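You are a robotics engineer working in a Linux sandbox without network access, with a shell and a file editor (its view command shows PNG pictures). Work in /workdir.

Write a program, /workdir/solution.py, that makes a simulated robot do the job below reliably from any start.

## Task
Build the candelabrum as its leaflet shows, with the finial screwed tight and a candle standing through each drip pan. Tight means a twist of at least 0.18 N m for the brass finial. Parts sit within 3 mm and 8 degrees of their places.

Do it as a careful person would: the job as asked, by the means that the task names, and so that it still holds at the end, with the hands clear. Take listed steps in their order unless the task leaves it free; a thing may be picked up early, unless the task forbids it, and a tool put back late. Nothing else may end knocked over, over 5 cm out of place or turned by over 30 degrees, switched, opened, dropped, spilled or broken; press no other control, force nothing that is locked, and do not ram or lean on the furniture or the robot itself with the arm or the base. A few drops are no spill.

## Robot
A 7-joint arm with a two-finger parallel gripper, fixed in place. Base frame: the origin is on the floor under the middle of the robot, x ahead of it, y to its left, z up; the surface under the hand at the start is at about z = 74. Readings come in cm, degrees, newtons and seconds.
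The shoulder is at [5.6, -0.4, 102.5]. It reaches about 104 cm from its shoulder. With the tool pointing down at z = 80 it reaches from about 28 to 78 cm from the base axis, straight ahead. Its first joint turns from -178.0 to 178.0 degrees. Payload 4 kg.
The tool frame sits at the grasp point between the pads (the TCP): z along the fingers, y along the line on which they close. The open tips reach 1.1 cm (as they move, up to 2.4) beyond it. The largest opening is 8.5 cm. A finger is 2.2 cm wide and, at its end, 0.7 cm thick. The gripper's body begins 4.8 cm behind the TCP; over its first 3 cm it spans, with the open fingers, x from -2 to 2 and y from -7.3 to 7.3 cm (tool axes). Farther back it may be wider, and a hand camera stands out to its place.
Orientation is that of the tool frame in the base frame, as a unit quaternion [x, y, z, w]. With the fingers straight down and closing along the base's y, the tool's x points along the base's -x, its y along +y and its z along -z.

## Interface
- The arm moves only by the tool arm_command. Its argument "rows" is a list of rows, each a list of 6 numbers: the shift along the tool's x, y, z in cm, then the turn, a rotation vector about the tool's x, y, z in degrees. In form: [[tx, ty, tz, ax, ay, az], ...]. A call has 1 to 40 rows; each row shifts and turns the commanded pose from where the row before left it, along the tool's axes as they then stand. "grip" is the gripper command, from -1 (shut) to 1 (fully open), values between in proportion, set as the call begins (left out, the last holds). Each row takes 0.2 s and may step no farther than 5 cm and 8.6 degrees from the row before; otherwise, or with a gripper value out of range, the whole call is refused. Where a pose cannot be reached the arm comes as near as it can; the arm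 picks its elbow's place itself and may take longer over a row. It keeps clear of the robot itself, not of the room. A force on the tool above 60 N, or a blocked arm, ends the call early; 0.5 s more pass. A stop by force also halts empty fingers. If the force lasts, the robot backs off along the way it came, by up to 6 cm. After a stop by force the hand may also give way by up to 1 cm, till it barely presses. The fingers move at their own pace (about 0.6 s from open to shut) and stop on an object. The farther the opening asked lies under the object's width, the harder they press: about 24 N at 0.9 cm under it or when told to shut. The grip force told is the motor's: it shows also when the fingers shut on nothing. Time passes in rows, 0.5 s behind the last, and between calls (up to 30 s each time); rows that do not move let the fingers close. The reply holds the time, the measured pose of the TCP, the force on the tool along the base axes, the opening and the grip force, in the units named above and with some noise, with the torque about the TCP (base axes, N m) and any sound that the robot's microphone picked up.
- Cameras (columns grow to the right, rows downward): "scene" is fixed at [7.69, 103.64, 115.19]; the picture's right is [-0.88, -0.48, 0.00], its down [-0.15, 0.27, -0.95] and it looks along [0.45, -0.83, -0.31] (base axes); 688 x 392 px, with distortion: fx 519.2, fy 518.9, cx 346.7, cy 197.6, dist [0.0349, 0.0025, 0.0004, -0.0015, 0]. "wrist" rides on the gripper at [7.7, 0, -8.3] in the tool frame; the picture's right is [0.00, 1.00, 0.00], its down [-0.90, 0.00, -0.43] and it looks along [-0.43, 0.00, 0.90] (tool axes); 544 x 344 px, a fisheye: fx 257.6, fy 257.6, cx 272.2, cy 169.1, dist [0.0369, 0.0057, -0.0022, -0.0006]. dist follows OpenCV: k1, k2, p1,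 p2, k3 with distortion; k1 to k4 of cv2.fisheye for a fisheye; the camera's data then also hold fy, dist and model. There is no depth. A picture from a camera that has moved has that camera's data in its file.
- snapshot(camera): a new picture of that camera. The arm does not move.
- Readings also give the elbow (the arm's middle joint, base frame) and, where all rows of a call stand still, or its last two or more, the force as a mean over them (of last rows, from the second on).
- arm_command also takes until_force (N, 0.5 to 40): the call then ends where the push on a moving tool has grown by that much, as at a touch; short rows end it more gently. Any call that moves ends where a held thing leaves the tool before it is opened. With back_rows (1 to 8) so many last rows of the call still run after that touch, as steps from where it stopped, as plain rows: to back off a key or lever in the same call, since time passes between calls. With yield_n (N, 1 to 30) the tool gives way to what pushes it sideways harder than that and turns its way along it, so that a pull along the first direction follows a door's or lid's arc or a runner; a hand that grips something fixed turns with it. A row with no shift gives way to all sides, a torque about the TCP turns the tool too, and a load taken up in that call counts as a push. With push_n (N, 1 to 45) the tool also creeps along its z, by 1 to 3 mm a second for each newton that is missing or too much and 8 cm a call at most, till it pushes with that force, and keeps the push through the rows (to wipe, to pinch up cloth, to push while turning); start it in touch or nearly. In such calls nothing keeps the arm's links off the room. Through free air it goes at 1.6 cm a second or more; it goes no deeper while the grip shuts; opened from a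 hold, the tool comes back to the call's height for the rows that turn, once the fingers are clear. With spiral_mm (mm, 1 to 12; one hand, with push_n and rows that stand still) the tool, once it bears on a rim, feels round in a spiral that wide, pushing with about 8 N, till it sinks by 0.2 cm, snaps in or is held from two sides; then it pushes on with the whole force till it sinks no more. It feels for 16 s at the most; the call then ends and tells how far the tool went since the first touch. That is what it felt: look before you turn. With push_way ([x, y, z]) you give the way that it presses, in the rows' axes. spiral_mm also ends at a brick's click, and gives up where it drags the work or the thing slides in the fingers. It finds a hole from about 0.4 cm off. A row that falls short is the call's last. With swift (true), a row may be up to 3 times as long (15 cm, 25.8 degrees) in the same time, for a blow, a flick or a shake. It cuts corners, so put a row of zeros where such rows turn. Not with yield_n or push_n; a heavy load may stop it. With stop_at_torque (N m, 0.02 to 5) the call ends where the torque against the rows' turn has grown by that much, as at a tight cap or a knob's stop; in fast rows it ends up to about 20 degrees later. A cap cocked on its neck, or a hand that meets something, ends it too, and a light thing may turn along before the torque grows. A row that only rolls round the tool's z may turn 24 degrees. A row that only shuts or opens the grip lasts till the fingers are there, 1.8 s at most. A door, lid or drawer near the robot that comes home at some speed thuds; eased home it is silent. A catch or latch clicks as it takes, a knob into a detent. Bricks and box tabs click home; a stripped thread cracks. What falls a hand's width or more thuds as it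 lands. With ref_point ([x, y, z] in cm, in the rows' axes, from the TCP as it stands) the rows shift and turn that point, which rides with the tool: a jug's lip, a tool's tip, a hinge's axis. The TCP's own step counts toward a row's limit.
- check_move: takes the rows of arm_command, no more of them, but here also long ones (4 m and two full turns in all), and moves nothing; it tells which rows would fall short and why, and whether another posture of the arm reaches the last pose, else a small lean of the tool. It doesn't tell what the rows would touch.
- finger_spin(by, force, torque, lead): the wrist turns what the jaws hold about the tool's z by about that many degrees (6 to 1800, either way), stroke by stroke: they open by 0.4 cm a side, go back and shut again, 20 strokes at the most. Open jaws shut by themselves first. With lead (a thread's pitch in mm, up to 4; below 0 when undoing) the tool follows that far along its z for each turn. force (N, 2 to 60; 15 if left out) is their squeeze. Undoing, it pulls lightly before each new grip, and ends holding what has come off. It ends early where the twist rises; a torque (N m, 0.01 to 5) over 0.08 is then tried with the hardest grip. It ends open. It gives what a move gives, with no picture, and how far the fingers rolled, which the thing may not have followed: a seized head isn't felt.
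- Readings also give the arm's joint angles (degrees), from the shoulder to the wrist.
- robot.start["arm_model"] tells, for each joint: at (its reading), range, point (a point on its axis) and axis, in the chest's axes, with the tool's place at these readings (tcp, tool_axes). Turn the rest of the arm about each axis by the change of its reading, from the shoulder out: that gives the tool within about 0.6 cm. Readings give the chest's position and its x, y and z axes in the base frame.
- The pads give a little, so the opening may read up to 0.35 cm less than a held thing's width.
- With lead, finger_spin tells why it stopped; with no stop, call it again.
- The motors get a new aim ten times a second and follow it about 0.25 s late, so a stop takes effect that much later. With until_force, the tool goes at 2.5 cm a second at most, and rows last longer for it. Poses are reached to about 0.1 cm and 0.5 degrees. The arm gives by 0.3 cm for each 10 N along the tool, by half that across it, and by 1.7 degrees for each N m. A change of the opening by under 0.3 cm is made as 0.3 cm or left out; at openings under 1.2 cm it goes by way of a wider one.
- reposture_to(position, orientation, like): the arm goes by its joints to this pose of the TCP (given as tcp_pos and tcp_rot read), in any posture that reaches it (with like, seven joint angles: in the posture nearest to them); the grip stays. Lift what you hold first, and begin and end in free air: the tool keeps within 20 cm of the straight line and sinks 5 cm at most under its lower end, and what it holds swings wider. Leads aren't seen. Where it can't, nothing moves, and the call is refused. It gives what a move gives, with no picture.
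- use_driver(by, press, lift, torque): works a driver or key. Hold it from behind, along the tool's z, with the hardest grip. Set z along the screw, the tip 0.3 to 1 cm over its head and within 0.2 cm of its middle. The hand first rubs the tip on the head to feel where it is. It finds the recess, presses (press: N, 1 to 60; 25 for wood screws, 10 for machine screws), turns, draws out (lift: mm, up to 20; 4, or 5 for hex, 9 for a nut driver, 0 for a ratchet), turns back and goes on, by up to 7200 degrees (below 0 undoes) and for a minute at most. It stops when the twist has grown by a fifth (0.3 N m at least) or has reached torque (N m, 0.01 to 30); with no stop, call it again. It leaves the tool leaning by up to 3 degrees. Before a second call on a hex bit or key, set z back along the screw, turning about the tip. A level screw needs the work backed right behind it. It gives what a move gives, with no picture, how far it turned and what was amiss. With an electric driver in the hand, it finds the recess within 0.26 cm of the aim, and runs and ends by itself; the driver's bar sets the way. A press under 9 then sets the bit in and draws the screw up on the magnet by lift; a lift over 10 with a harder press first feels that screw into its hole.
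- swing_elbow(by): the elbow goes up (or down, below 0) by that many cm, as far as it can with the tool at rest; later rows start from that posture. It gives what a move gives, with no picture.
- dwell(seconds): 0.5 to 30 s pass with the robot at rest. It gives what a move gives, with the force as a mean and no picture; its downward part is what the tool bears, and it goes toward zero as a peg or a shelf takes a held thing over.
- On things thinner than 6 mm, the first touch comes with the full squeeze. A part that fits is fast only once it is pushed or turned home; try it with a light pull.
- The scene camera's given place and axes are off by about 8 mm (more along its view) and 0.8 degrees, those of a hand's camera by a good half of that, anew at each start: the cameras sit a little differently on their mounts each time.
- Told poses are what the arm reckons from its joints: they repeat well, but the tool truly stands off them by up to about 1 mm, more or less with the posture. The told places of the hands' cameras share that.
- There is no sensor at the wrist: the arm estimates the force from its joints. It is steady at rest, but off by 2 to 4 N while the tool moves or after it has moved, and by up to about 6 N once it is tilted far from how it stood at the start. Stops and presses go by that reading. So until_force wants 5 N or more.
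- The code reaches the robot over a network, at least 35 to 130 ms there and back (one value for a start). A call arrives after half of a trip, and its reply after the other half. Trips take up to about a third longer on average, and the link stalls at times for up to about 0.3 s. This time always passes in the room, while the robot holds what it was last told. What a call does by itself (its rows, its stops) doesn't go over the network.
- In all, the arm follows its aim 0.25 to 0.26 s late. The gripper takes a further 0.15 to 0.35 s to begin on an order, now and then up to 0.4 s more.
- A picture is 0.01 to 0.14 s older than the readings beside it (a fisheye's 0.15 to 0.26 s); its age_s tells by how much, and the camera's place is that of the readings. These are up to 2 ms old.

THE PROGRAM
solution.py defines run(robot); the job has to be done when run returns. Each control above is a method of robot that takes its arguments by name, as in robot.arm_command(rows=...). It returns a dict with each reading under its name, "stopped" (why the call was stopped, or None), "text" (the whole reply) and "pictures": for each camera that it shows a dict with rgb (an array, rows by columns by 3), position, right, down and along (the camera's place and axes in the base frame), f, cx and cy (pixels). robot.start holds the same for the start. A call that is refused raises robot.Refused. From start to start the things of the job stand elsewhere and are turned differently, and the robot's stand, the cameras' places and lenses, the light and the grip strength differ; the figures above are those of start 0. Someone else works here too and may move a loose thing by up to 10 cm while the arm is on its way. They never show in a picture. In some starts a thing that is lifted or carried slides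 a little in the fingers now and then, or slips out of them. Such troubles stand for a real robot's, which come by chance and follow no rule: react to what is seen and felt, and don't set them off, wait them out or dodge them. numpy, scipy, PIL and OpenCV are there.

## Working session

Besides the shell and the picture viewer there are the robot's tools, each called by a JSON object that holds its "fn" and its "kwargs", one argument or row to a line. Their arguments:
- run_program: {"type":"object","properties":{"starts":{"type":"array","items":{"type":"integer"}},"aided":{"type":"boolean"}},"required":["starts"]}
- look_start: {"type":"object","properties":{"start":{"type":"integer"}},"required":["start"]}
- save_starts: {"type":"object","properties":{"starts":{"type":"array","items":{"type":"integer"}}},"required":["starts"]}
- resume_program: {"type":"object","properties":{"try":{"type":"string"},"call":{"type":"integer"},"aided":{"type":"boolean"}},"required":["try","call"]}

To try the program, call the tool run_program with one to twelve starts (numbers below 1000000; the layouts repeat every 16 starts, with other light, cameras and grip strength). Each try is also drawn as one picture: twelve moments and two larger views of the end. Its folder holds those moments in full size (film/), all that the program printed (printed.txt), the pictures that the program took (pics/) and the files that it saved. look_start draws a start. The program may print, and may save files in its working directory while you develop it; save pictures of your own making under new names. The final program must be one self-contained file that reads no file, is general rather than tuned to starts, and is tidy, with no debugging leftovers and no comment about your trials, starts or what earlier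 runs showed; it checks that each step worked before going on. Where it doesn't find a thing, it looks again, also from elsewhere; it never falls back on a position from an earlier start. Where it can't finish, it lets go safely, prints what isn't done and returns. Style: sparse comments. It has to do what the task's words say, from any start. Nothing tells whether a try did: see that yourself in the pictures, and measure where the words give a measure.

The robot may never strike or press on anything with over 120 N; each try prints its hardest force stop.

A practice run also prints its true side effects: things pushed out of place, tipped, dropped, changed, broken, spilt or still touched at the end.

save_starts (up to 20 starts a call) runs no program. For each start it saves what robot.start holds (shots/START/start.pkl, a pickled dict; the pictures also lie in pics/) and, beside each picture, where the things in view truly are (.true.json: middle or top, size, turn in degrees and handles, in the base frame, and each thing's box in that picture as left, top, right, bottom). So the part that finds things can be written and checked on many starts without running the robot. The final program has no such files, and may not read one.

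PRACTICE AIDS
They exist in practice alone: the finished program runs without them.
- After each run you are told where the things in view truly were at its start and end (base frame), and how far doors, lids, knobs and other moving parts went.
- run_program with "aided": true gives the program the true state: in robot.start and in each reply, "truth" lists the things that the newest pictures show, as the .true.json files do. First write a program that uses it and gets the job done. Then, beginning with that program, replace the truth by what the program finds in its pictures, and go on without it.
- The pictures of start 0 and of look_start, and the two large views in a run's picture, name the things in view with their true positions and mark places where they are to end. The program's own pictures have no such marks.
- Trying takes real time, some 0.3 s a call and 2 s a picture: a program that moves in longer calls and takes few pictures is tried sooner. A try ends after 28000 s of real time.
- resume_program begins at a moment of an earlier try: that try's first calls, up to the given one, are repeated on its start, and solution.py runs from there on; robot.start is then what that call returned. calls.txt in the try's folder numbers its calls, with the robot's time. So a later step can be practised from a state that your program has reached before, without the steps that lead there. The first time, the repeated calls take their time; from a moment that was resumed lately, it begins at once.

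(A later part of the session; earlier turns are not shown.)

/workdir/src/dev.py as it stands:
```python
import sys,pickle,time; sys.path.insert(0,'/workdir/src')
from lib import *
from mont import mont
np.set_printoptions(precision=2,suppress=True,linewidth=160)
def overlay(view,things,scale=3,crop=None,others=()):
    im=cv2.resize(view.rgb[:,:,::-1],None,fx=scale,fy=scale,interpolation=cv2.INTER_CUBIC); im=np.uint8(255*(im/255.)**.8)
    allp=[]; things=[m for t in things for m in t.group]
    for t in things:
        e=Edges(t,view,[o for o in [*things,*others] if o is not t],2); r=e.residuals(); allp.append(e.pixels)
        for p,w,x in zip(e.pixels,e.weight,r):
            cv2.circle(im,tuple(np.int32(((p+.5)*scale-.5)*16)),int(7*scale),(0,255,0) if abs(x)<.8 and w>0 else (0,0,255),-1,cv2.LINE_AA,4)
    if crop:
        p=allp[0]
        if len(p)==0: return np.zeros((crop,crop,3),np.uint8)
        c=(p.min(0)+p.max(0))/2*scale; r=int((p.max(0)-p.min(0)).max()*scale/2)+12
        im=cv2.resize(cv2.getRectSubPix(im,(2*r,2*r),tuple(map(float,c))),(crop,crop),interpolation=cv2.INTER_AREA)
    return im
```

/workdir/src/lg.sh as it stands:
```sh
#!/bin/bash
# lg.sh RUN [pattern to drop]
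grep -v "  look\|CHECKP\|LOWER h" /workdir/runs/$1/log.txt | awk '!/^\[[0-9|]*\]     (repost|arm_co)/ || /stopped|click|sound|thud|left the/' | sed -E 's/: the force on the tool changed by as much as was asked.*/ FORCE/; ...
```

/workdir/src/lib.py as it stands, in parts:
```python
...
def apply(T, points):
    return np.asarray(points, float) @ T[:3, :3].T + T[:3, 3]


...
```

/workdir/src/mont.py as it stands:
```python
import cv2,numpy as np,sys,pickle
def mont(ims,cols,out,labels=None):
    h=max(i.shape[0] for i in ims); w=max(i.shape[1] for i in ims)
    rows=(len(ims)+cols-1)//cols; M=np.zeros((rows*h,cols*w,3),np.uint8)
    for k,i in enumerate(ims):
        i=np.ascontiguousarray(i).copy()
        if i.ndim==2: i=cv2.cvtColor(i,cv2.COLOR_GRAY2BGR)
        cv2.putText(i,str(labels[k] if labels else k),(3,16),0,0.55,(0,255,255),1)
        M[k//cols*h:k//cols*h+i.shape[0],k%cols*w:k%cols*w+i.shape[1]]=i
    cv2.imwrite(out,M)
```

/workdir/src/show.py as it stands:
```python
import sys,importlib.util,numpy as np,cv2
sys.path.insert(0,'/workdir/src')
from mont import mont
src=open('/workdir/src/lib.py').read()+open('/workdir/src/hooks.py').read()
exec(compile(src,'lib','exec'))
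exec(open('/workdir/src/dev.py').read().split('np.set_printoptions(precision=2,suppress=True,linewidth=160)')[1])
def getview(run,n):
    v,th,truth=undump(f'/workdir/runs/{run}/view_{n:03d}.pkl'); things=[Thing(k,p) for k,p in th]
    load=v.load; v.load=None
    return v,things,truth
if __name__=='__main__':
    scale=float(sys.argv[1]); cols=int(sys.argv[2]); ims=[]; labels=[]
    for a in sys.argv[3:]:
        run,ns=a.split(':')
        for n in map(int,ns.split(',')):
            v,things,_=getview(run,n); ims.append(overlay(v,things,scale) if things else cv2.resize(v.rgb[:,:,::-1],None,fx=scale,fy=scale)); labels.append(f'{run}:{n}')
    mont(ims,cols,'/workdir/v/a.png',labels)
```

```bash
cd /workdir/src; W=330 ./lg.sh 013_start14 | head -120
```

```text
[310|1] PUT crown [61.16 11.81 88.19] lean 1
[314|1] held q 0.62 grip pt [0.08 0.02 0.58] axis [ 0.01 0.01 -1. ] x [-0.25 -0.97 -0.01] world [59.6 14.45 95.82] tilt 0.3
[314|2] sight base [61.15 11.77 73.94] yaw -2.9 q 0.70 goal [61.14 11.81 88.19]
[321|2] arm_co {'rows': 12, 'until_force': 7} t553 [61.15 11.83 91.64] F [ 2.5 -1.6 2.2] M [0.07 0.31 0.27] o 5.14 g 22.8 stopped in row 12 FORCE
[321|2] LOWERED h 0.22
[323|6] held q 0.45 grip pt [0.12 0.02 0.56] axis [ 0.02 0. -1. ] x [-0.25 -0.97 -0.01] world [61.18 11.73 88.35] tilt 0.3
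[327|6] SEATED crown q 0.70 off [-0.01 -0.11 0.16] tilt 0.0
[327|6] PLAN finial at [ 60.06 -24.11 75.37] tilt 91 cost 3.9 (pick lean -41 roll -0, o1.6, b5) -> park [ 61.71 -19.64 74. ] tilt 0
[341|6] PICKED moved [ 0.1 -0. -0.02] open 2.76
[341|6] PUT finial [ 61.71 -19.64 74. ] lean 50
[342|7] REFUSED reposture_to it found no way there; nothing moved
[348|7] held q 0.76 grip pt [0.32 0.02 1.28] axis [ 0.75 -0. -0.66] x [ 0.66 -0. 0.75] world [ 61.63 -19.61 96.03] tilt 1.1
[348|7] sight base [61.17 11.78 73.96] yaw -3.2 q 0.59 goal [ 61.71 -19.64 74. ]
[351|7] held q 0.80 grip pt [0.33 0.01 1.25] axis [ 0.74 -0. -0.68] x [ 0.68 -0. 0.74] world [ 61.77 -19.8 76.94] tilt 1.9
[351|7] sight base [61.17 11.78 73.96] yaw -3.2 q 0.59 goal [ 61.71 -19.64 74. ]
[355|7] arm_co {'rows': 34, 'until_force': 7} t606 [ 61.14 -18.67 76.96] F [-0.4 -0.9 0.3] M [0.34 0.01 0.42] o 2.76 g 23.1 stopped in row 6 FORCE
[355|7] LOWERED h 0.25
[357|7] held q 0.79 grip pt [0.31 0.02 1.29] axis [ 0.7 -0.01 -0.71] x [ 0.71 -0. 0.7 ] world [ 61.73 -19.8 74.18] tilt 3.0
[361|7] PLAN finial at [ 61.7 -19.72 76.11] tilt 0 cost 0.7 (pick lean 0 roll 0, o1.6, b5) -> GOAL
[378|8] PICKED moved [0.06 0.01 0.01] open 2.76
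[378|8] PUT finial [61.18 11.83 92.06] lean -0
[382|8] held q 0.63 grip pt [0.2 0.02 0.83] axis [-0.03 -0. -1. ] x [-1. -0. 0.03] world [63.67 10.47 96.05] tilt 1.8
[382|8] sight base [61.14 11.82 73.99] yaw -2.9 q 0.66 goal [61.12 11.85 92.08]
[387|8] arm_co {'rows': 34, 'until_force': 7} t658 [61.22 11.76 95.98] F [ 0.3 0.9 -0.1] M [0.12 0.08 0.25] o 2.76 g 22.8 stopped in row 12 FORCE
[387|8] LOWERED h 0.96
[389|8] held q 0.67 grip pt [0.19 0.03 0.82] axis [-0.09 0. -1. ] x [-1. -0. 0.09] world [60.99 11.91 93. ] tilt 3.4
[390|8] finger {'by': 1080, 'force': 15, 'torque': 0.27, 'lead': 1.0} t725 [61.04 11.8 95.74] F [ 0.9 -0.9 -1.1] M [0.32 0.13 0.19] o 4.2 g 0.0 mean force: [0.91, -0.99, -1.15]|fingers rolled: 1030.0|strokes: 6 
[391|8] finger {'by': 1080, 'force': 15, 'torque': 0.27, 'lead': 1.0} t784 [61.13 11.82 95.48] F [ 0.5 -0.2 -0.5] M [0.08 0.03 0.1 ] o 4.2 g 0.1 mean force: [0.5, -0.02, -0.56]|fingers rolled: 730.0|strokes: 5 
[392|9] finger {'by': 1080, 'force': 15, 'torque': 0.27, 'lead': 1.0} t837 [61.21 11.74 95.23] F [ 2.8 -0.1 0.8] M [0.14 0.32 0.06] o 4.23 g 0.0 the twist at the wrist rose to the torque asked for mean force: [2.85, -0.1, 0.8]|fingers rolled: 438.0|strokes: 5|stopped: the twist at the wrist rose to the torque asked for 
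[396|9] NOT SEATED finial q 0.64 off [ 0.12 -0.19 0.51] tilt 1.0
[396|9] TROUBLE the finial does not sit right [array([61.36, 11.56, 94.42])]
[407|9] SEATED finial q 0.62 off [-0.04 -0.06 0.26] tilt 3.3
[407|9] STOCK lacking []
[407|11] PLAN drip pan at [65.82 -4.04 75.19] tilt 0 cost 1.0 (pick lean -0 roll 0, o1.6, b5) -> GOAL
[417|11] GONE [array([65.78, -4.07, 75.2 ])]
[417|11] TROUBLE something is no longer where it was [array([65.78, -4.07, 75.2 ])]
[431|12] NOT SEATED drip pan q 0.06 off [-0.07 -0.06 0.01] tilt 1.6
[442|15] STOCK lacking []
[442|17] PLAN drip pan at [56.66 -4.57 75.2 ] tilt 0 cost 1.1 (pick lean 0 roll -0, o1.6, b5) -> GOAL
[455|18] PICKED moved [ 0. 0. -0.02] open 5.56
[455|18] PUT drip pan [50.87 12.35 91.02] lean -1
[459|18] held q 0.62 grip pt [0.03 0.02 0.56] axis [ 0.01 0.01 -1. ] x [ 0.25 -0.97 -0. ] world [50.87 17.85 98.98] tilt 1.9
[459|18] sight base [61.11 11.77 73.96] yaw -2.9 q 0.68 goal [50.89 12.35 91. ]
[462|18] held q 0.61 grip pt [0.03 0.02 0.56] axis [ 0.02 0. -1. ] x [ 0.25 -0.97 0. ] world [50.88 17.87 93.47] tilt 1.1
[462|19] sight base [61.14 11.74 73.98] yaw -2.8 q 0.63 goal [50.91 12.34 91.01]
[467|19] arm_co {'rows': 34, 'until_force': 7} t974 [50.87 12.46 93.17] F [ 0.5 -1.4 1.6] M [0.36 0.09 0.14] o 5.56 g 22.8 stopped in row 17 FORCE
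[467|19] LOWERED h -0.10
[469|19] held q 0.60 grip pt [0.02 0.02 0.48] axis [-0.03 0. -1. ] x [ 0.24 -0.97 -0.01] world [50.92 12.34 90.95] tilt 3.4
[473|19] SEATED drip pan q 0.74 off [ 0.09 0.03 -0.1 ] tilt 1.4
[473|20] PLAN drip pan at [73.35 5.83 75.18] tilt 0 cost 2.5 (pick lean 30 roll 0, o1.6, b5) -> GOAL
[489|21] PICKED moved [-0.04 -0.04 0.12] open 5.53
[489|21] PUT drip pan [61.7 22. 91. ] lean 28
[493|21] held q 0.80 grip pt [0.07 0.03 1.15] axis [ 0.5 -0. -0.87] x [0.62 0.7 0.35] world [58.99 17.25 99.1 ] tilt 1.6
[493|21] sight base [61.13 11.81 74. ] yaw -2.6 q 0.60 goal [61.69 22.07 91.04]
[496|21] held q 0.78 grip pt [0.07 0.03 1.13] axis [ 0.49 -0.01 -0.87] x [0.63 0.7 0.35] world [58.98 17.22 93.52] tilt 1.7
[496|22] sight base [61.11 11.75 73.99] yaw -3.0 q 0.71 goal [61.72 22.01 91.02]
[501|22] arm_co {'rows': 34, 'until_force': 7} t1025 [61.7 21.51 93.66] F [-0.7 0.4 1.6] M [ 0.01 -0.09 0.17] o 5.53 g 22.3 stopped in row 18 FORCE
[501|22] LOWERED h -0.03
[503|22] held q 0.78 grip pt [0.06 0.02 1.14] axis [ 0.52 -0.01 -0.86] x [0.62 0.7 0.36] world [61.8 21.94 90.9 ] tilt 3.6
[507|22] SEATED drip pan q 0.81 off [-0.01 -0.1 -0.07] tilt 0.7
[507|22] PLAN drip pan at [ 65.25 -12.03 75.2 ] tilt 0 cost 0.8 (pick lean -0 roll -0, o1.6, b5) -> GOAL
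[521|23] PICKED moved [0.01 0.01 0.02] open 5.39
[521|23] PUT drip pan [60.88 1.51 91.2 ] lean 1
[525|23] held q 0.59 grip pt [-0.01 0.02 0.58] axis [ 0.02 0. -1. ] x [0.86 0.5 0.02] world [56.15 -1.31 99.02] tilt 1.1
[525|23] sight base [61.19 11.78 73.92] yaw -3.1 q 0.71 goal [60.67 1.55 91.13]
[528|23] held q 0.61 grip pt [0. 0.02 0.56] axis [ 0.02 -0. -1. ] x [0.86 0.5 0.01] world [55.88 -1.18 93.58] tilt 0.9
[528|23] sight base [61.2 11.78 73.9 ] yaw -3.0 q 0.67 goal [60.67 1.55 91.1 ]
[533|23] arm_co {'rows': 34, 'until_force': 7} t1068 [60.74 1.54 93.22] F [ 0.9 -0.1 1.5] M [0.17 0.18 0.23] o 5.39 g 22.8 stopped in row 19 FORCE
[533|23] LOWERED h -0.14
[535|23] held q 0.62 grip pt [-0.04 0.01 0.63] axis [ 0.08 -0. -1. ] x [0.86 0.51 0.07] world [60.65 1.44 90.85] tilt 3.2
[539|24] SEATED drip pan q 0.70 off [-0.02 -0.02 -0.27] tilt 0.4
[539|24] PLAN drip pan at [ 81.01 -21.76 75.18] tilt 0 cost 1.2 (pick lean 20 roll 0, o1.6, b5) -> GOAL
[553|24] PICKED moved [-0.01 0.01 0.06] open 5.56
[553|24] PUT drip pan [71.37 11.23 91.11] lean 20
[557|24] held q 0.61 grip pt [0. 0.02 1.03] axis [ 0.29 0. -0.96] x [ 0.83 -0.5 0.25] world [66.61 13.87 99.07] tilt 3.0
[557|24] sight base [61.23 11.78 74.01] yaw -2.8 q 0.74 goal [71.45 11.2 91.13]
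[560|25] held q 0.64 grip pt [-0.02 0.01 1.04] axis [ 0.29 -0.02 -0.96] x [ 0.82 -0.5 0.26] world [66.71 13.99 93.57] tilt 0.6
[560|25] sight base [61.16 11.79 74.01] yaw -2.9 q 0.74 goal [71.42 11.23 91.11]
[565|25] arm_co {'rows': 34, 'until_force': 7} t1112 [71.18 11.29 93.73] F [ 0.5 -1.7 1.6] M [0.25 0.07 0.23] o 5.56 g 22.4 stopped in row 19 FORCE
[565|25] LOWERED h -0.08
[567|25] held q 0.72 grip pt [-0.01 0.01 1.03] axis [ 0.3 -0.01 -0.95] x [ 0.82 -0.5 0.27] world [71.45 11.3 90.97] tilt 1.1
[571|25] SEATED drip pan q 0.87 off [ 0.01 0.03 -0.15] tilt 2.6
[571|26] PLAN candle at [63.7 37.59 81.21] tilt 0 cost 0.3 (pick lean 10 roll -0, o1.6, b5) -> GOAL
[585|26] PICKED moved [-0. 0. -0.04] open 2.06
[585|26] PUT candle [71.38 11.24 89.4 ] lean 10
[589|26] held q 0.72 grip pt [0.16 0.01 0.82] axis [ 0.21 -0. -0.98] x [0.85 0.5 0.18] world [68.62 12.73 99.11] tilt 2.1
[589|27] sight base [61.2 11.81 73.98] yaw -2.6 q 0.75 goal [71.42 11.32 89.4 ]
[592|27] held q 0.72 grip pt [0.23 0.01 0.71] axis [ 0.21 -0. -0.98] x [0.85 0.5 0.18] world [68.77 12.73 95.22] tilt 0.7
[592|28] sight base [61.2 11.78 73.97] yaw -2.6 q 0.77 goal [71.41 11.33 89.38]
[599|28] arm_co {'rows': 13, 'until_force': 7} t1160 [71.06 11.28 99.3 ] F [ 1.2 -2.1 2.3] M [0.36 0.01 0.28] o 2.06 g 23.1 stopped in row 12 FORCE
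[599|28] LOWERED h 0.48
[601|30] held q 0.57 grip pt [0.3 0.04 0.63] axis [ 0.22 0. -0.98] x [0.85 0.5 0.19] world [71.38 11.31 89.87] tilt 1.2
[605|30] held q 0.68 grip pt [0.34 0.02 0.61] axis [ 0.21 -0. -0.98] x [0.85 0.5 0.18] world [68.91 12.67 95.06] tilt 0.7
[605|31] sight base [61.16 11.79 73.97] yaw -2.4 q 0.76 goal [71.37 11.39 89.38]
[612|31] arm_co {'rows': 13, 'until_force': 7} t1184 [70.94 11.39 99.31] F [ 1.2 -1.1 1.2] M [0.01 0.2 0.21] o 2.03 g 22.5 stopped in row 13 FORCE
[612|31] LOWERED h 0.60
[614|33] held q 0.57 grip pt [0.51 0.03 0.49] axis [ 0.22 0. -0.97] x [0.85 0.5 0.19] world [71.4 11.32 90.07] tilt 1.1
[618|33] held q 0.72 grip pt [0.39 0.02 0.54] axis [ 0.19 -0. -0.98] x [0.85 0.49 0.17] world [68.93 12.84 95.02] tilt 1.9
[618|33] sight base [61.18 11.79 73.97] yaw -2.3 q 0.75 goal [71.4 11.38 89.39]
[625|34] arm_co {'rows': 13, 'until_force': 7} t1208 [70.96 11.37 99.32] F [ 3.7 -0.2 2. ] M [0.23 0. 0.24] o 2.03 g 22.4 stopped in row 10 FORCE
[625|34] LOWERED h 0.67
[627|34] held q 0.58 grip pt [0.37 0.05 0.59] axis [ 0.19 0. -0.98] x [0.85 0.49 0.17] world [71.37 11.38 89.96] tilt 1.3
[628|34] TROUBLE the candle does not go home []
[628|34] STOCK lacking []
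[628|34] PUT candle [71.4 11.38 89.39] lean 11
[632|34] held q 0.70 grip pt [0.31 0.02 0.58] axis [ 0.16 -0. -0.99] x [0.86 0.49 0.14] world [68.98 12.75 98.98] tilt 1.4
[632|34] sight base [61.21 11.8 74. ] yaw -2.3 q 0.76 goal [71.43 11.42 89.42]
[635|34] held q 0.70 grip pt [0.3 0.01 0.57] axis [ 0.16 -0. -0.99] x [0.86 0.49 0.14] world [68.85 12.88 95.01] tilt 0.8
[635|35] sight base [61.17 11.79 73.98] yaw -2.3 q 0.75 goal [71.39 11.35 89.39]
[642|35] arm_co {'rows': 12, 'until_force': 7} t1234 [71.01 11.35 99.32] F [ 1.1 -0.2 2.2] M [0.22 0.07 0.1 ] o 2.03 g 22.4 stopped in row 11 FORCE
[642|35] LOWERED h 0.61
[644|37] held q 0.57 grip pt [-0.15 0.03 0.59] axis [ 0.08 0. -1. ] x [0.87 0.49 0.07] world [71.64 11.24 89.88] tilt 4.0
[648|37] held q 0.75 grip pt [-0.04 0.03 0.52] axis [ 0.1 -0. -0.99] x [0.87 0.49 0.09] world [68.76 12.75 95.16] tilt 1.0
[648|38] sight base [61.15 11.8 73.99] yaw -2.3 q 0.71 goal [71.37 11.4 89.4 ]
[655|38] arm_co {'rows': 13, 'until_force': 7} t1257 [71.43 11.25 99.31] F [ 2.3 -0.4 1.1] M [0.13 0.26 0.27] o 2.03 g 22.3 stopped in row 12 FORCE
[655|38] LOWERED h 0.60
[657|38] held q 0.57 grip pt [-0.05 0.04 0.51] axis [ 0.09 0. -1. ] x [0.87 0.49 0.08] world [71.48 11.33 89.93] tilt 1.1
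[661|38] held q 0.69 grip pt [0.09 0.03 0.45] axis [ 0.1 -0. -0.99] x [0.87 0.49 0.09] world [68.79 12.82 95.12] tilt 1.1
[661|39] sight base [61.16 11.8 74. ] yaw -2.2 q 0.71 goal [71.42 11.42 89.4 ]
[668|39] arm_co {'rows': 13, 'until_force': 7} t1278 [71.36 11.41 99.31] F [ 2.4 -2. 1.5] M [ 0.06 -0.15 0.22] o 2.03 g 23.2 stopped in row 10 FORCE
```

View /workdir/runs/013_start14/film.png

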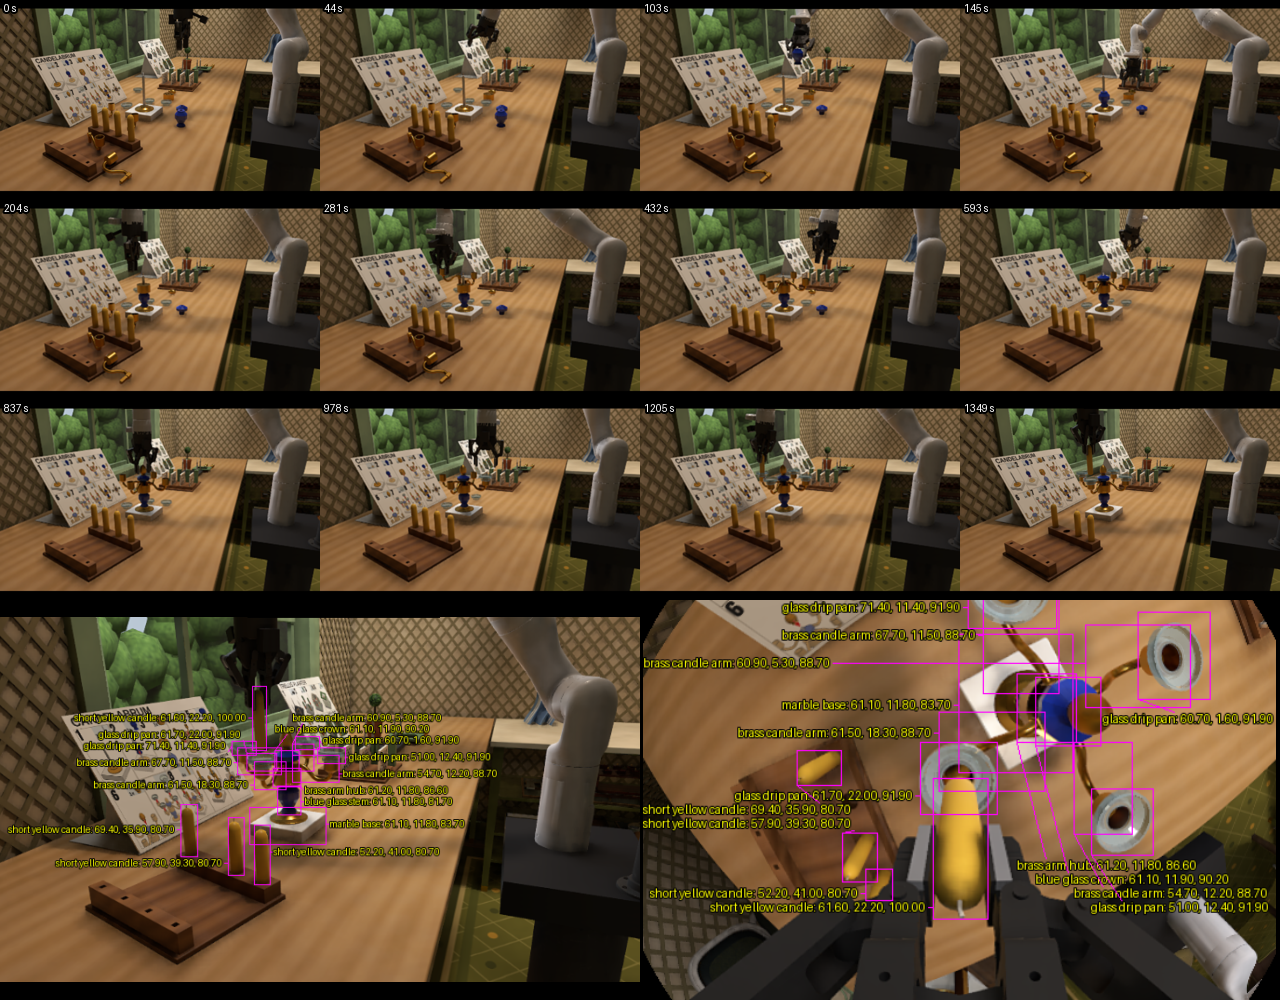

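```bash
cd /workdir/src; grep -n "look" ../runs/013_start14/log.txt | awk '{printf "%s%s ", $1,$3}' | sed -E 's/[0-9]+:\[([0-9]+)\|[0-9]+\]/\1:/g'; echo; cat > /tmp/tr.py <<'E'
import sys; sys.path.insert(0,'/workdir/src')
from show import *
run=sys.argv[1]
for n in map(int,sys.argv[2].split(',')):
    v,things,truth=getview(run,n); print('view',n)
    for t in truth or []:
        if len(sys.argv)<4 or any(w in t['name'] for w in sys.argv[3].split(',')): print('  ',{k:x for k,x in t.items() if k!='box'})
E
python /tmp/tr.py 013_start14 45,46,47,48 candle,pan,crown | cut -c1-260 | head -60
```

```text
314:1 323:2 327:3 332:4 336:5 348:6 351:7 357:8 361:9 369:10 373:11 382:12 389:13 396:14 399:15 403:16 407:17 413:18 417:19 423:20 427:21 431:22 434:23 438:24 442:25 446:26 450:27 459:28 462:29 469:30 473:31 480:32 484:33 493:34 496:35 503:36 507:37 512:38 516:39 525:40 528:41 535:42 539:43 544:44 548:45 557:46 560:47 567:48 571:49 576:50 580:51 589:52 592:53 601:54 605:55 614:56 618:57 627:58 632:59 635:60 644:61 648:62 657:63 661:64 670:65 675:66 678:67 687:68 691:69 700:70 704:71 713:72 
view 45
   {'name': 'blue glass crown', 'centre': [61.1, 11.9, 90.2], 'size': [5.2, 5.2, 4.0], 'yaw': -170.0, 'tilt': 0, 'foot_top_z': [88.2, 92.2]}
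   {'name': 'brass candle arm', 'centre': [54.7, 12.2, 88.7], 'size': [10.3, 2.9, 6.1], 'yaw': 177.0, 'tilt': 2, 'foot_top_z': [85.5, 91.9]}
   {'name': 'glass drip pan', 'centre': [60.7, 1.6, 91.9], 'size': [5.6, 5.6, 2.1], 'yaw': 149.0, 'tilt': 2, 'foot_top_z': [90.8, 93.1]}
   {'name': 'short yellow candle', 'centre': [52.2, 41.0, 80.7], 'size': [2.1, 2.1, 11.0], 'yaw': -107.0, 'tilt': 0, 'foot_top_z': [75.2, 86.2]}
   {'name': 'brass candle arm', 'centre': [61.5, 18.3, 88.7], 'size': [10.3, 2.9, 6.1], 'yaw': 87.0, 'tilt': 2, 'foot_top_z': [85.5, 91.9]}
   {'name': 'glass drip pan', 'centre': [51.0, 12.4, 91.9], 'size': [5.6, 5.6, 2.1], 'yaw': -168.0, 'tilt': 2, 'foot_top_z': [90.8, 93.1]}
   {'name': 'short yellow candle', 'centre': [57.9, 39.3, 80.7], 'size': [2.1, 2.1, 11.0], 'yaw': -107.0, 'tilt': 0, 'foot_top_z': [75.2, 86.2]}
   {'name': 'brass candle arm', 'centre': [60.9, 5.3, 88.7], 'size': [10.3, 2.9, 6.1], 'yaw': -93.0, 'tilt': 2, 'foot_top_z': [85.5, 91.9]}
   {'name': 'glass drip pan', 'centre': [81.0, -21.8, 75.0], 'size': [5.6, 5.6, 2.1], 'yaw': 134.0, 'tilt': 0, 'foot_top_z': [74.0, 76.1]}
   {'name': 'short yellow candle', 'centre': [63.7, 37.6, 80.7], 'size': [2.1, 2.1, 11.0], 'yaw': -107.0, 'tilt': 0, 'foot_top_z': [75.2, 86.2]}
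   {'name': 'brass candle arm', 'centre': [67.7, 11.5, 88.7], 'size': [10.3, 2.9, 6.1], 'yaw': -3.0, 'tilt': 2, 'foot_top_z': [85.5, 91.9]}
   {'name': 'glass drip pan', 'centre': [61.7, 22.0, 91.9], 'size': [5.6, 5.6, 2.1], 'yaw': 167.0, 'tilt': 2, 'foot_top_z': [90.8, 93.1]}
   {'name': 'short yellow candle', 'centre': [69.4, 35.9, 80.7], 'size': [2.1, 2.1, 11.0], 'yaw': -107.0, 'tilt': 0, 'foot_top_z': [75.2, 86.2]}
view 46
   {'name': 'blue glass crown', 'centre': [61.1, 11.9, 90.2], 'size': [5.2, 5.2, 4.0], 'yaw': -170.0, 'tilt': 0, 'foot_top_z': [88.2, 92.2]}
   {'name': 'brass candle arm', 'centre': [54.7, 12.2, 88.7], 'size': [10.3, 2.9, 6.1], 'yaw': 177.0, 'tilt': 2, 'foot_top_z': [85.5, 91.9]}
   {'name': 'glass drip pan', 'centre': [60.7, 1.6, 91.9], 'size': [5.6, 5.6, 2.1], 'yaw': 149.0, 'tilt': 2, 'foot_top_z': [90.8, 93.1]}
   {'name': 'short yellow candle', 'centre': [52.2, 41.0, 80.7], 'size': [2.1, 2.1, 11.0], 'yaw': -107.0, 'tilt': 0, 'foot_top_z': [75.2, 86.2]}
   {'name': 'brass candle arm', 'centre': [61.5, 18.3, 88.7], 'size': [10.3, 2.9, 6.1], 'yaw': 87.0, 'tilt': 2, 'foot_top_z': [85.5, 91.9]}
   {'name': 'glass drip pan', 'centre': [51.0, 12.4, 91.9], 'size': [5.6, 5.6, 2.1], 'yaw': -168.0, 'tilt': 2, 'foot_top_z': [90.8, 93.1]}
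   {'name': 'short yellow candle', 'centre': [57.9, 39.3, 80.7], 'size': [2.1, 2.1, 11.0], 'yaw': -107.0, 'tilt': 0, 'foot_top_z': [75.2, 86.2]}
   {'name': 'brass candle arm', 'centre': [60.9, 5.3, 88.7], 'size': [10.3, 2.9, 6.1], 'yaw': -93.0, 'tilt': 2, 'foot_top_z': [85.5, 91.9]}
   {'name': 'glass drip pan', 'centre': [66.5, 13.9, 100.0], 'size': [5.6, 5.6, 2.1], 'yaw': 153.0, 'tilt': 1, 'foot_top_z': [98.9, 101.1]}
   {'name': 'short yellow candle', 'centre': [63.7, 37.6, 80.7], 'size': [2.1, 2.1, 11.0], 'yaw': -107.0, 'tilt': 0, 'foot_top_z': [75.2, 86.2]}
   {'name': 'brass candle arm', 'centre': [67.7, 11.5, 88.7], 'size': [10.3, 2.9, 6.1], 'yaw': -3.0, 'tilt': 2, 'foot_top_z': [85.5, 91.9]}
   {'name': 'glass drip pan', 'centre': [61.7, 22.0, 91.9], 'size': [5.6, 5.6, 2.1], 'yaw': 167.0, 'tilt': 2, 'foot_top_z': [90.8, 93.1]}
   {'name': 'short yellow candle', 'centre': [69.4, 35.9, 80.7], 'size': [2.1, 2.1, 11.0], 'yaw': -107.0, 'tilt': 0, 'foot_top_z': [75.2, 86.2]}
view 47
   {'name': 'blue glass crown', 'centre': [61.1, 11.9, 90.2], 'size': [5.2, 5.2, 4.0], 'yaw': -170.0, 'tilt': 0, 'foot_top_z': [88.2, 92.2]}
   {'name': 'brass candle arm', 'centre': [54.7, 12.2, 88.7], 'size': [10.3, 2.9, 6.1], 'yaw': 177.0, 'tilt': 2, 'foot_top_z': [85.5, 91.9]}
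   {'name': 'glass drip pan', 'centre': [60.7, 1.6, 91.9], 'size': [5.6, 5.6, 2.1], 'yaw': 149.0, 'tilt': 2, 'foot_top_z': [90.8, 93.1]}
   {'name': 'short yellow candle', 'centre': [52.2, 41.0, 80.7], 'size': [2.1, 2.1, 11.0], 'yaw': -107.0, 'tilt': 0, 'foot_top_z': [75.2, 86.2]}
   {'name': 'brass candle arm', 'centre': [61.5, 18.3, 88.7], 'size': [10.3, 2.9, 6.1], 'yaw': 87.0, 'tilt': 2, 'foot_top_z': [85.5, 91.9]}
   {'name': 'glass drip pan', 'centre': [51.0, 12.4, 91.9], 'size': [5.6, 5.6, 2.1], 'yaw': -168.0, 'tilt': 2, 'foot_top_z': [90.8, 93.1]}
   {'name': 'short yellow candle', 'centre': [57.9, 39.3, 80.7], 'size': [2.1, 2.1, 11.0], 'yaw': -107.0, 'tilt': 0, 'foot_top_z': [75.2, 86.2]}
   {'name': 'brass candle arm', 'centre': [60.9, 5.3, 88.7], 'size': [10.3, 2.9, 6.1], 'yaw': -93.0, 'tilt': 2, 'foot_top_z': [85.5, 91.9]}
   {'name': 'glass drip pan', 'centre': [66.7, 14.1, 94.5], 'size': [5.6, 5.6, 2.1], 'yaw': 153.0, 'tilt': 3, 'foot_top_z': [93.3, 95.7]}
   {'name': 'short yellow candle', 'centre': [63.7, 37.6, 80.7], 'size': [2.1, 2.1, 11.0], 'yaw': -107.0, 'tilt': 0, 'foot_top_z': [75.2, 86.2]}
   {'name': 'brass candle arm', 'centre': [67.7, 11.5, 88.7], 'size': [10.3, 2.9, 6.1], 'yaw': -3.0, 'tilt': 2, 'foot_top_z': [85.5, 91.9]}
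   {'name': 'glass drip pan', 'centre': [61.7, 22.0, 91.9], 'size': [5.6, 5.6, 2.1], 'yaw': 167.0, 'tilt': 2, 'foot_top_z': [90.8, 93.1]}
   {'name': 'short yellow candle', 'centre': [69.4, 35.9, 80.7], 'size': [2.1, 2.1, 11.0], 'yaw': -107.0, 'tilt': 0, 'foot_top_z': [75.2, 86.2]}
view 48
   {'name': 'blue glass crown', 'centre': [61.1, 11.9, 90.2], 'size': [5.2, 5.2, 4.0], 'yaw': -170.0, 'tilt': 0, 'foot_top_z': [88.2, 92.2]}
   {'name': 'brass candle arm', 'centre': [54.7, 12.2, 88.7], 'size': [10.3, 2.9, 6.1], 'yaw': 177.0, 'tilt': 2, 'foot_top_z': [85.5, 91.9]}
   {'name': 'glass drip pan', 'centre': [60.7, 1.6, 91.9], 'size': [5.6, 5.6, 2.1], 'yaw': 149.0, 'tilt': 2, 'foot_top_z': [90.7, 93.1]}
   {'name': 'short yellow candle', 'centre': [52.2, 41.0, 80.7], 'size': [2.1, 2.1, 11.0], 'yaw': -107.0, 'tilt': 0, 'foot_top_z': [75.2, 86.2]}
   {'name': 'brass candle arm', 'centre': [61.5, 18.3, 88.7], 'size': [10.3, 2.9, 6.1], 'yaw': 87.0, 'tilt': 2, 'foot_top_z': [85.5, 91.9]}
   {'name': 'glass drip pan', 'centre': [51.0, 12.4, 91.9], 'size': [5.6, 5.6, 2.1], 'yaw': -168.0, 'tilt': 2, 'foot_top_z': [90.8, 93.1]}
   {'name': 'short yellow candle', 'centre': [57.9, 39.3, 80.7], 'size': [2.1, 2.1, 11.0], 'yaw': -107.0, 'tilt': 0, 'foot_top_z': [75.2, 86.2]}
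   {'name': 'brass candle arm', 'centre': [60.9, 5.3, 88.7], 'size': [10.3, 2.9, 6.1], 'yaw': -93.0, 'tilt': 2, 'foot_top_z': [85.5, 91.9]}
   {'name': 'glass drip pan', 'centre': [71.5, 11.4, 91.9], 'size': [5.6, 5.6, 2.1], 'yaw': 153.0, 'tilt': 3, 'foot_top_z': [90.7, 93.1]}
   {'name': 'short yellow candle', 'centre': [63.7, 37.6, 80.7], 'size': [2.1, 2.1, 11.0], 'yaw': -107.0, 'tilt': 0, 'foot_top_z': [75.2, 86.2]}
   {'name': 'brass candle arm', 'centre': [67.7, 11.5, 88.7], 'size': [10.3, 2.9, 6.1], 'yaw': -3.0, 'tilt': 2, 'foot_top_z': [85.5, 91.9]}
   {'name': 'glass drip pan', 'centre': [61.7, 22.0, 91.9], 'size': [5.6, 5.6, 2.1], 'yaw': 167.0, 'tilt': 2, 'foot_top_z': [90.8, 93.1]}
   {'name': 'short yellow candle', 'centre': [69.4, 35.9, 80.7], 'size': [2.1, 2.1, 11.0], 'yaw': -107.0, 'tilt': 0, 'foot_top_z': [75.2, 86.2]}
```

```bash
cd /workdir/src; cat > /tmp/cmp.py <<'E'
import sys; sys.path.insert(0,'/workdir/src')
from show import *
run=sys.argv[1]
for n in map(int,sys.argv[2].split(',')):
    v,things,truth=getview(run,n); h=things[-1]
    c=apply(h.pose,h.shape.middle)
    t=min(truth,key=lambda t:np.linalg.norm(np.array(t['centre'])-c)+9*(h.kind.name.split()[-1] not in t['name']))
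    print(n,h.kind.name,'mine',c,'tilt %.1f'%h.tilt,'bottom %.2f'%h.bottom,'truth',t['centre'],t['tilt'],t['foot_top_z'])
E
python /tmp/cmp.py 013_start14 52,53,54,55,56,57,58,59,60,61,62,63,64,65,66,67,68,69,70,71; python show.py 1.5 2 013_start14:12,13,14,16,53,54
```

```text
52 candle mine [ 68.77  12.62 104.41] tilt 2.1 bottom 99.08 truth [68.7, 12.7, 104.4] 2 [98.9, 110.0]
53 candle mine [ 68.81  12.68 100.52] tilt 0.7 bottom 95.21 truth [68.7, 12.8, 100.4] 1 [94.9, 105.9]
54 candle mine [71.42 11.2  95.17] tilt 1.2 bottom 89.85 truth [71.3, 11.3, 95.0] 2 [89.4, 100.5]
55 candle mine [ 68.87  12.62 100.36] tilt 0.7 bottom 95.05 truth [68.7, 12.8, 100.1] 2 [94.6, 105.7]
56 candle mine [71.46 11.24 95.37] tilt 1.1 bottom 90.05 truth [71.3, 11.4, 95.0] 2 [89.4, 100.5]
57 candle mine [ 68.76  12.8  100.32] tilt 1.9 bottom 94.99 truth [68.6, 12.9, 100.0] 3 [94.4, 105.6]
58 candle mine [71.34 11.27 95.26] tilt 1.3 bottom 89.94 truth [71.2, 11.4, 95.0] 3 [89.4, 100.6]
59 candle mine [ 68.86  12.75 104.27] tilt 1.4 bottom 98.96 truth [68.7, 12.9, 104.0] 3 [98.4, 109.6]
60 candle mine [ 68.81  12.82 100.31] tilt 0.8 bottom 95.00 truth [68.6, 13.0, 100.0] 2 [94.5, 105.6]
61 candle mine [71.26 11.26 95.16] tilt 4.0 bottom 89.81 truth [71.3, 11.3, 95.0] 2 [89.4, 100.5]
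62 candle mine [ 68.83  12.69 100.46] tilt 1.0 bottom 95.14 truth [68.8, 12.8, 100.2] 2 [94.7, 105.7]
63 candle mine [71.4  11.26 95.23] tilt 1.1 bottom 89.92 truth [71.4, 11.3, 95.0] 1 [89.4, 100.5]
64 candle mine [ 68.85  12.73 100.42] tilt 1.1 bottom 95.10 truth [68.7, 12.8, 100.1] 1 [94.6, 105.6]
65 candle mine [71.39 11.4  95.36] tilt 0.9 bottom 90.05 truth [71.3, 11.5, 95.0] 1 [89.5, 100.5]
66 candle mine [ 59.09  23.66 104.12] tilt 2.8 bottom 98.78 truth [59.0, 23.8, 103.9] 3 [98.3, 109.4]
67 candle mine [ 59.13  23.66 100.18] tilt 1.9 bottom 94.85 truth [59.1, 23.8, 100.0] 2 [94.5, 105.5]
68 candle mine [61.7  22.15 95.11] tilt 1.5 bottom 89.79 truth [61.6, 22.2, 94.9] 2 [89.4, 100.4]
69 candle mine [ 59.1   23.64 100.1 ] tilt 2.3 bottom 94.77 truth [59.1, 23.7, 100.0] 2 [94.4, 105.5]
70 candle mine [61.72 22.18 95.06] tilt 2.8 bottom 89.72 truth [61.7, 22.3, 94.9] 2 [89.4, 100.4]
71 candle mine [ 59.01  23.68 100.05] tilt 1.8 bottom 94.73 truth [59.0, 23.8, 99.9] 2 [94.4, 105.5]
```

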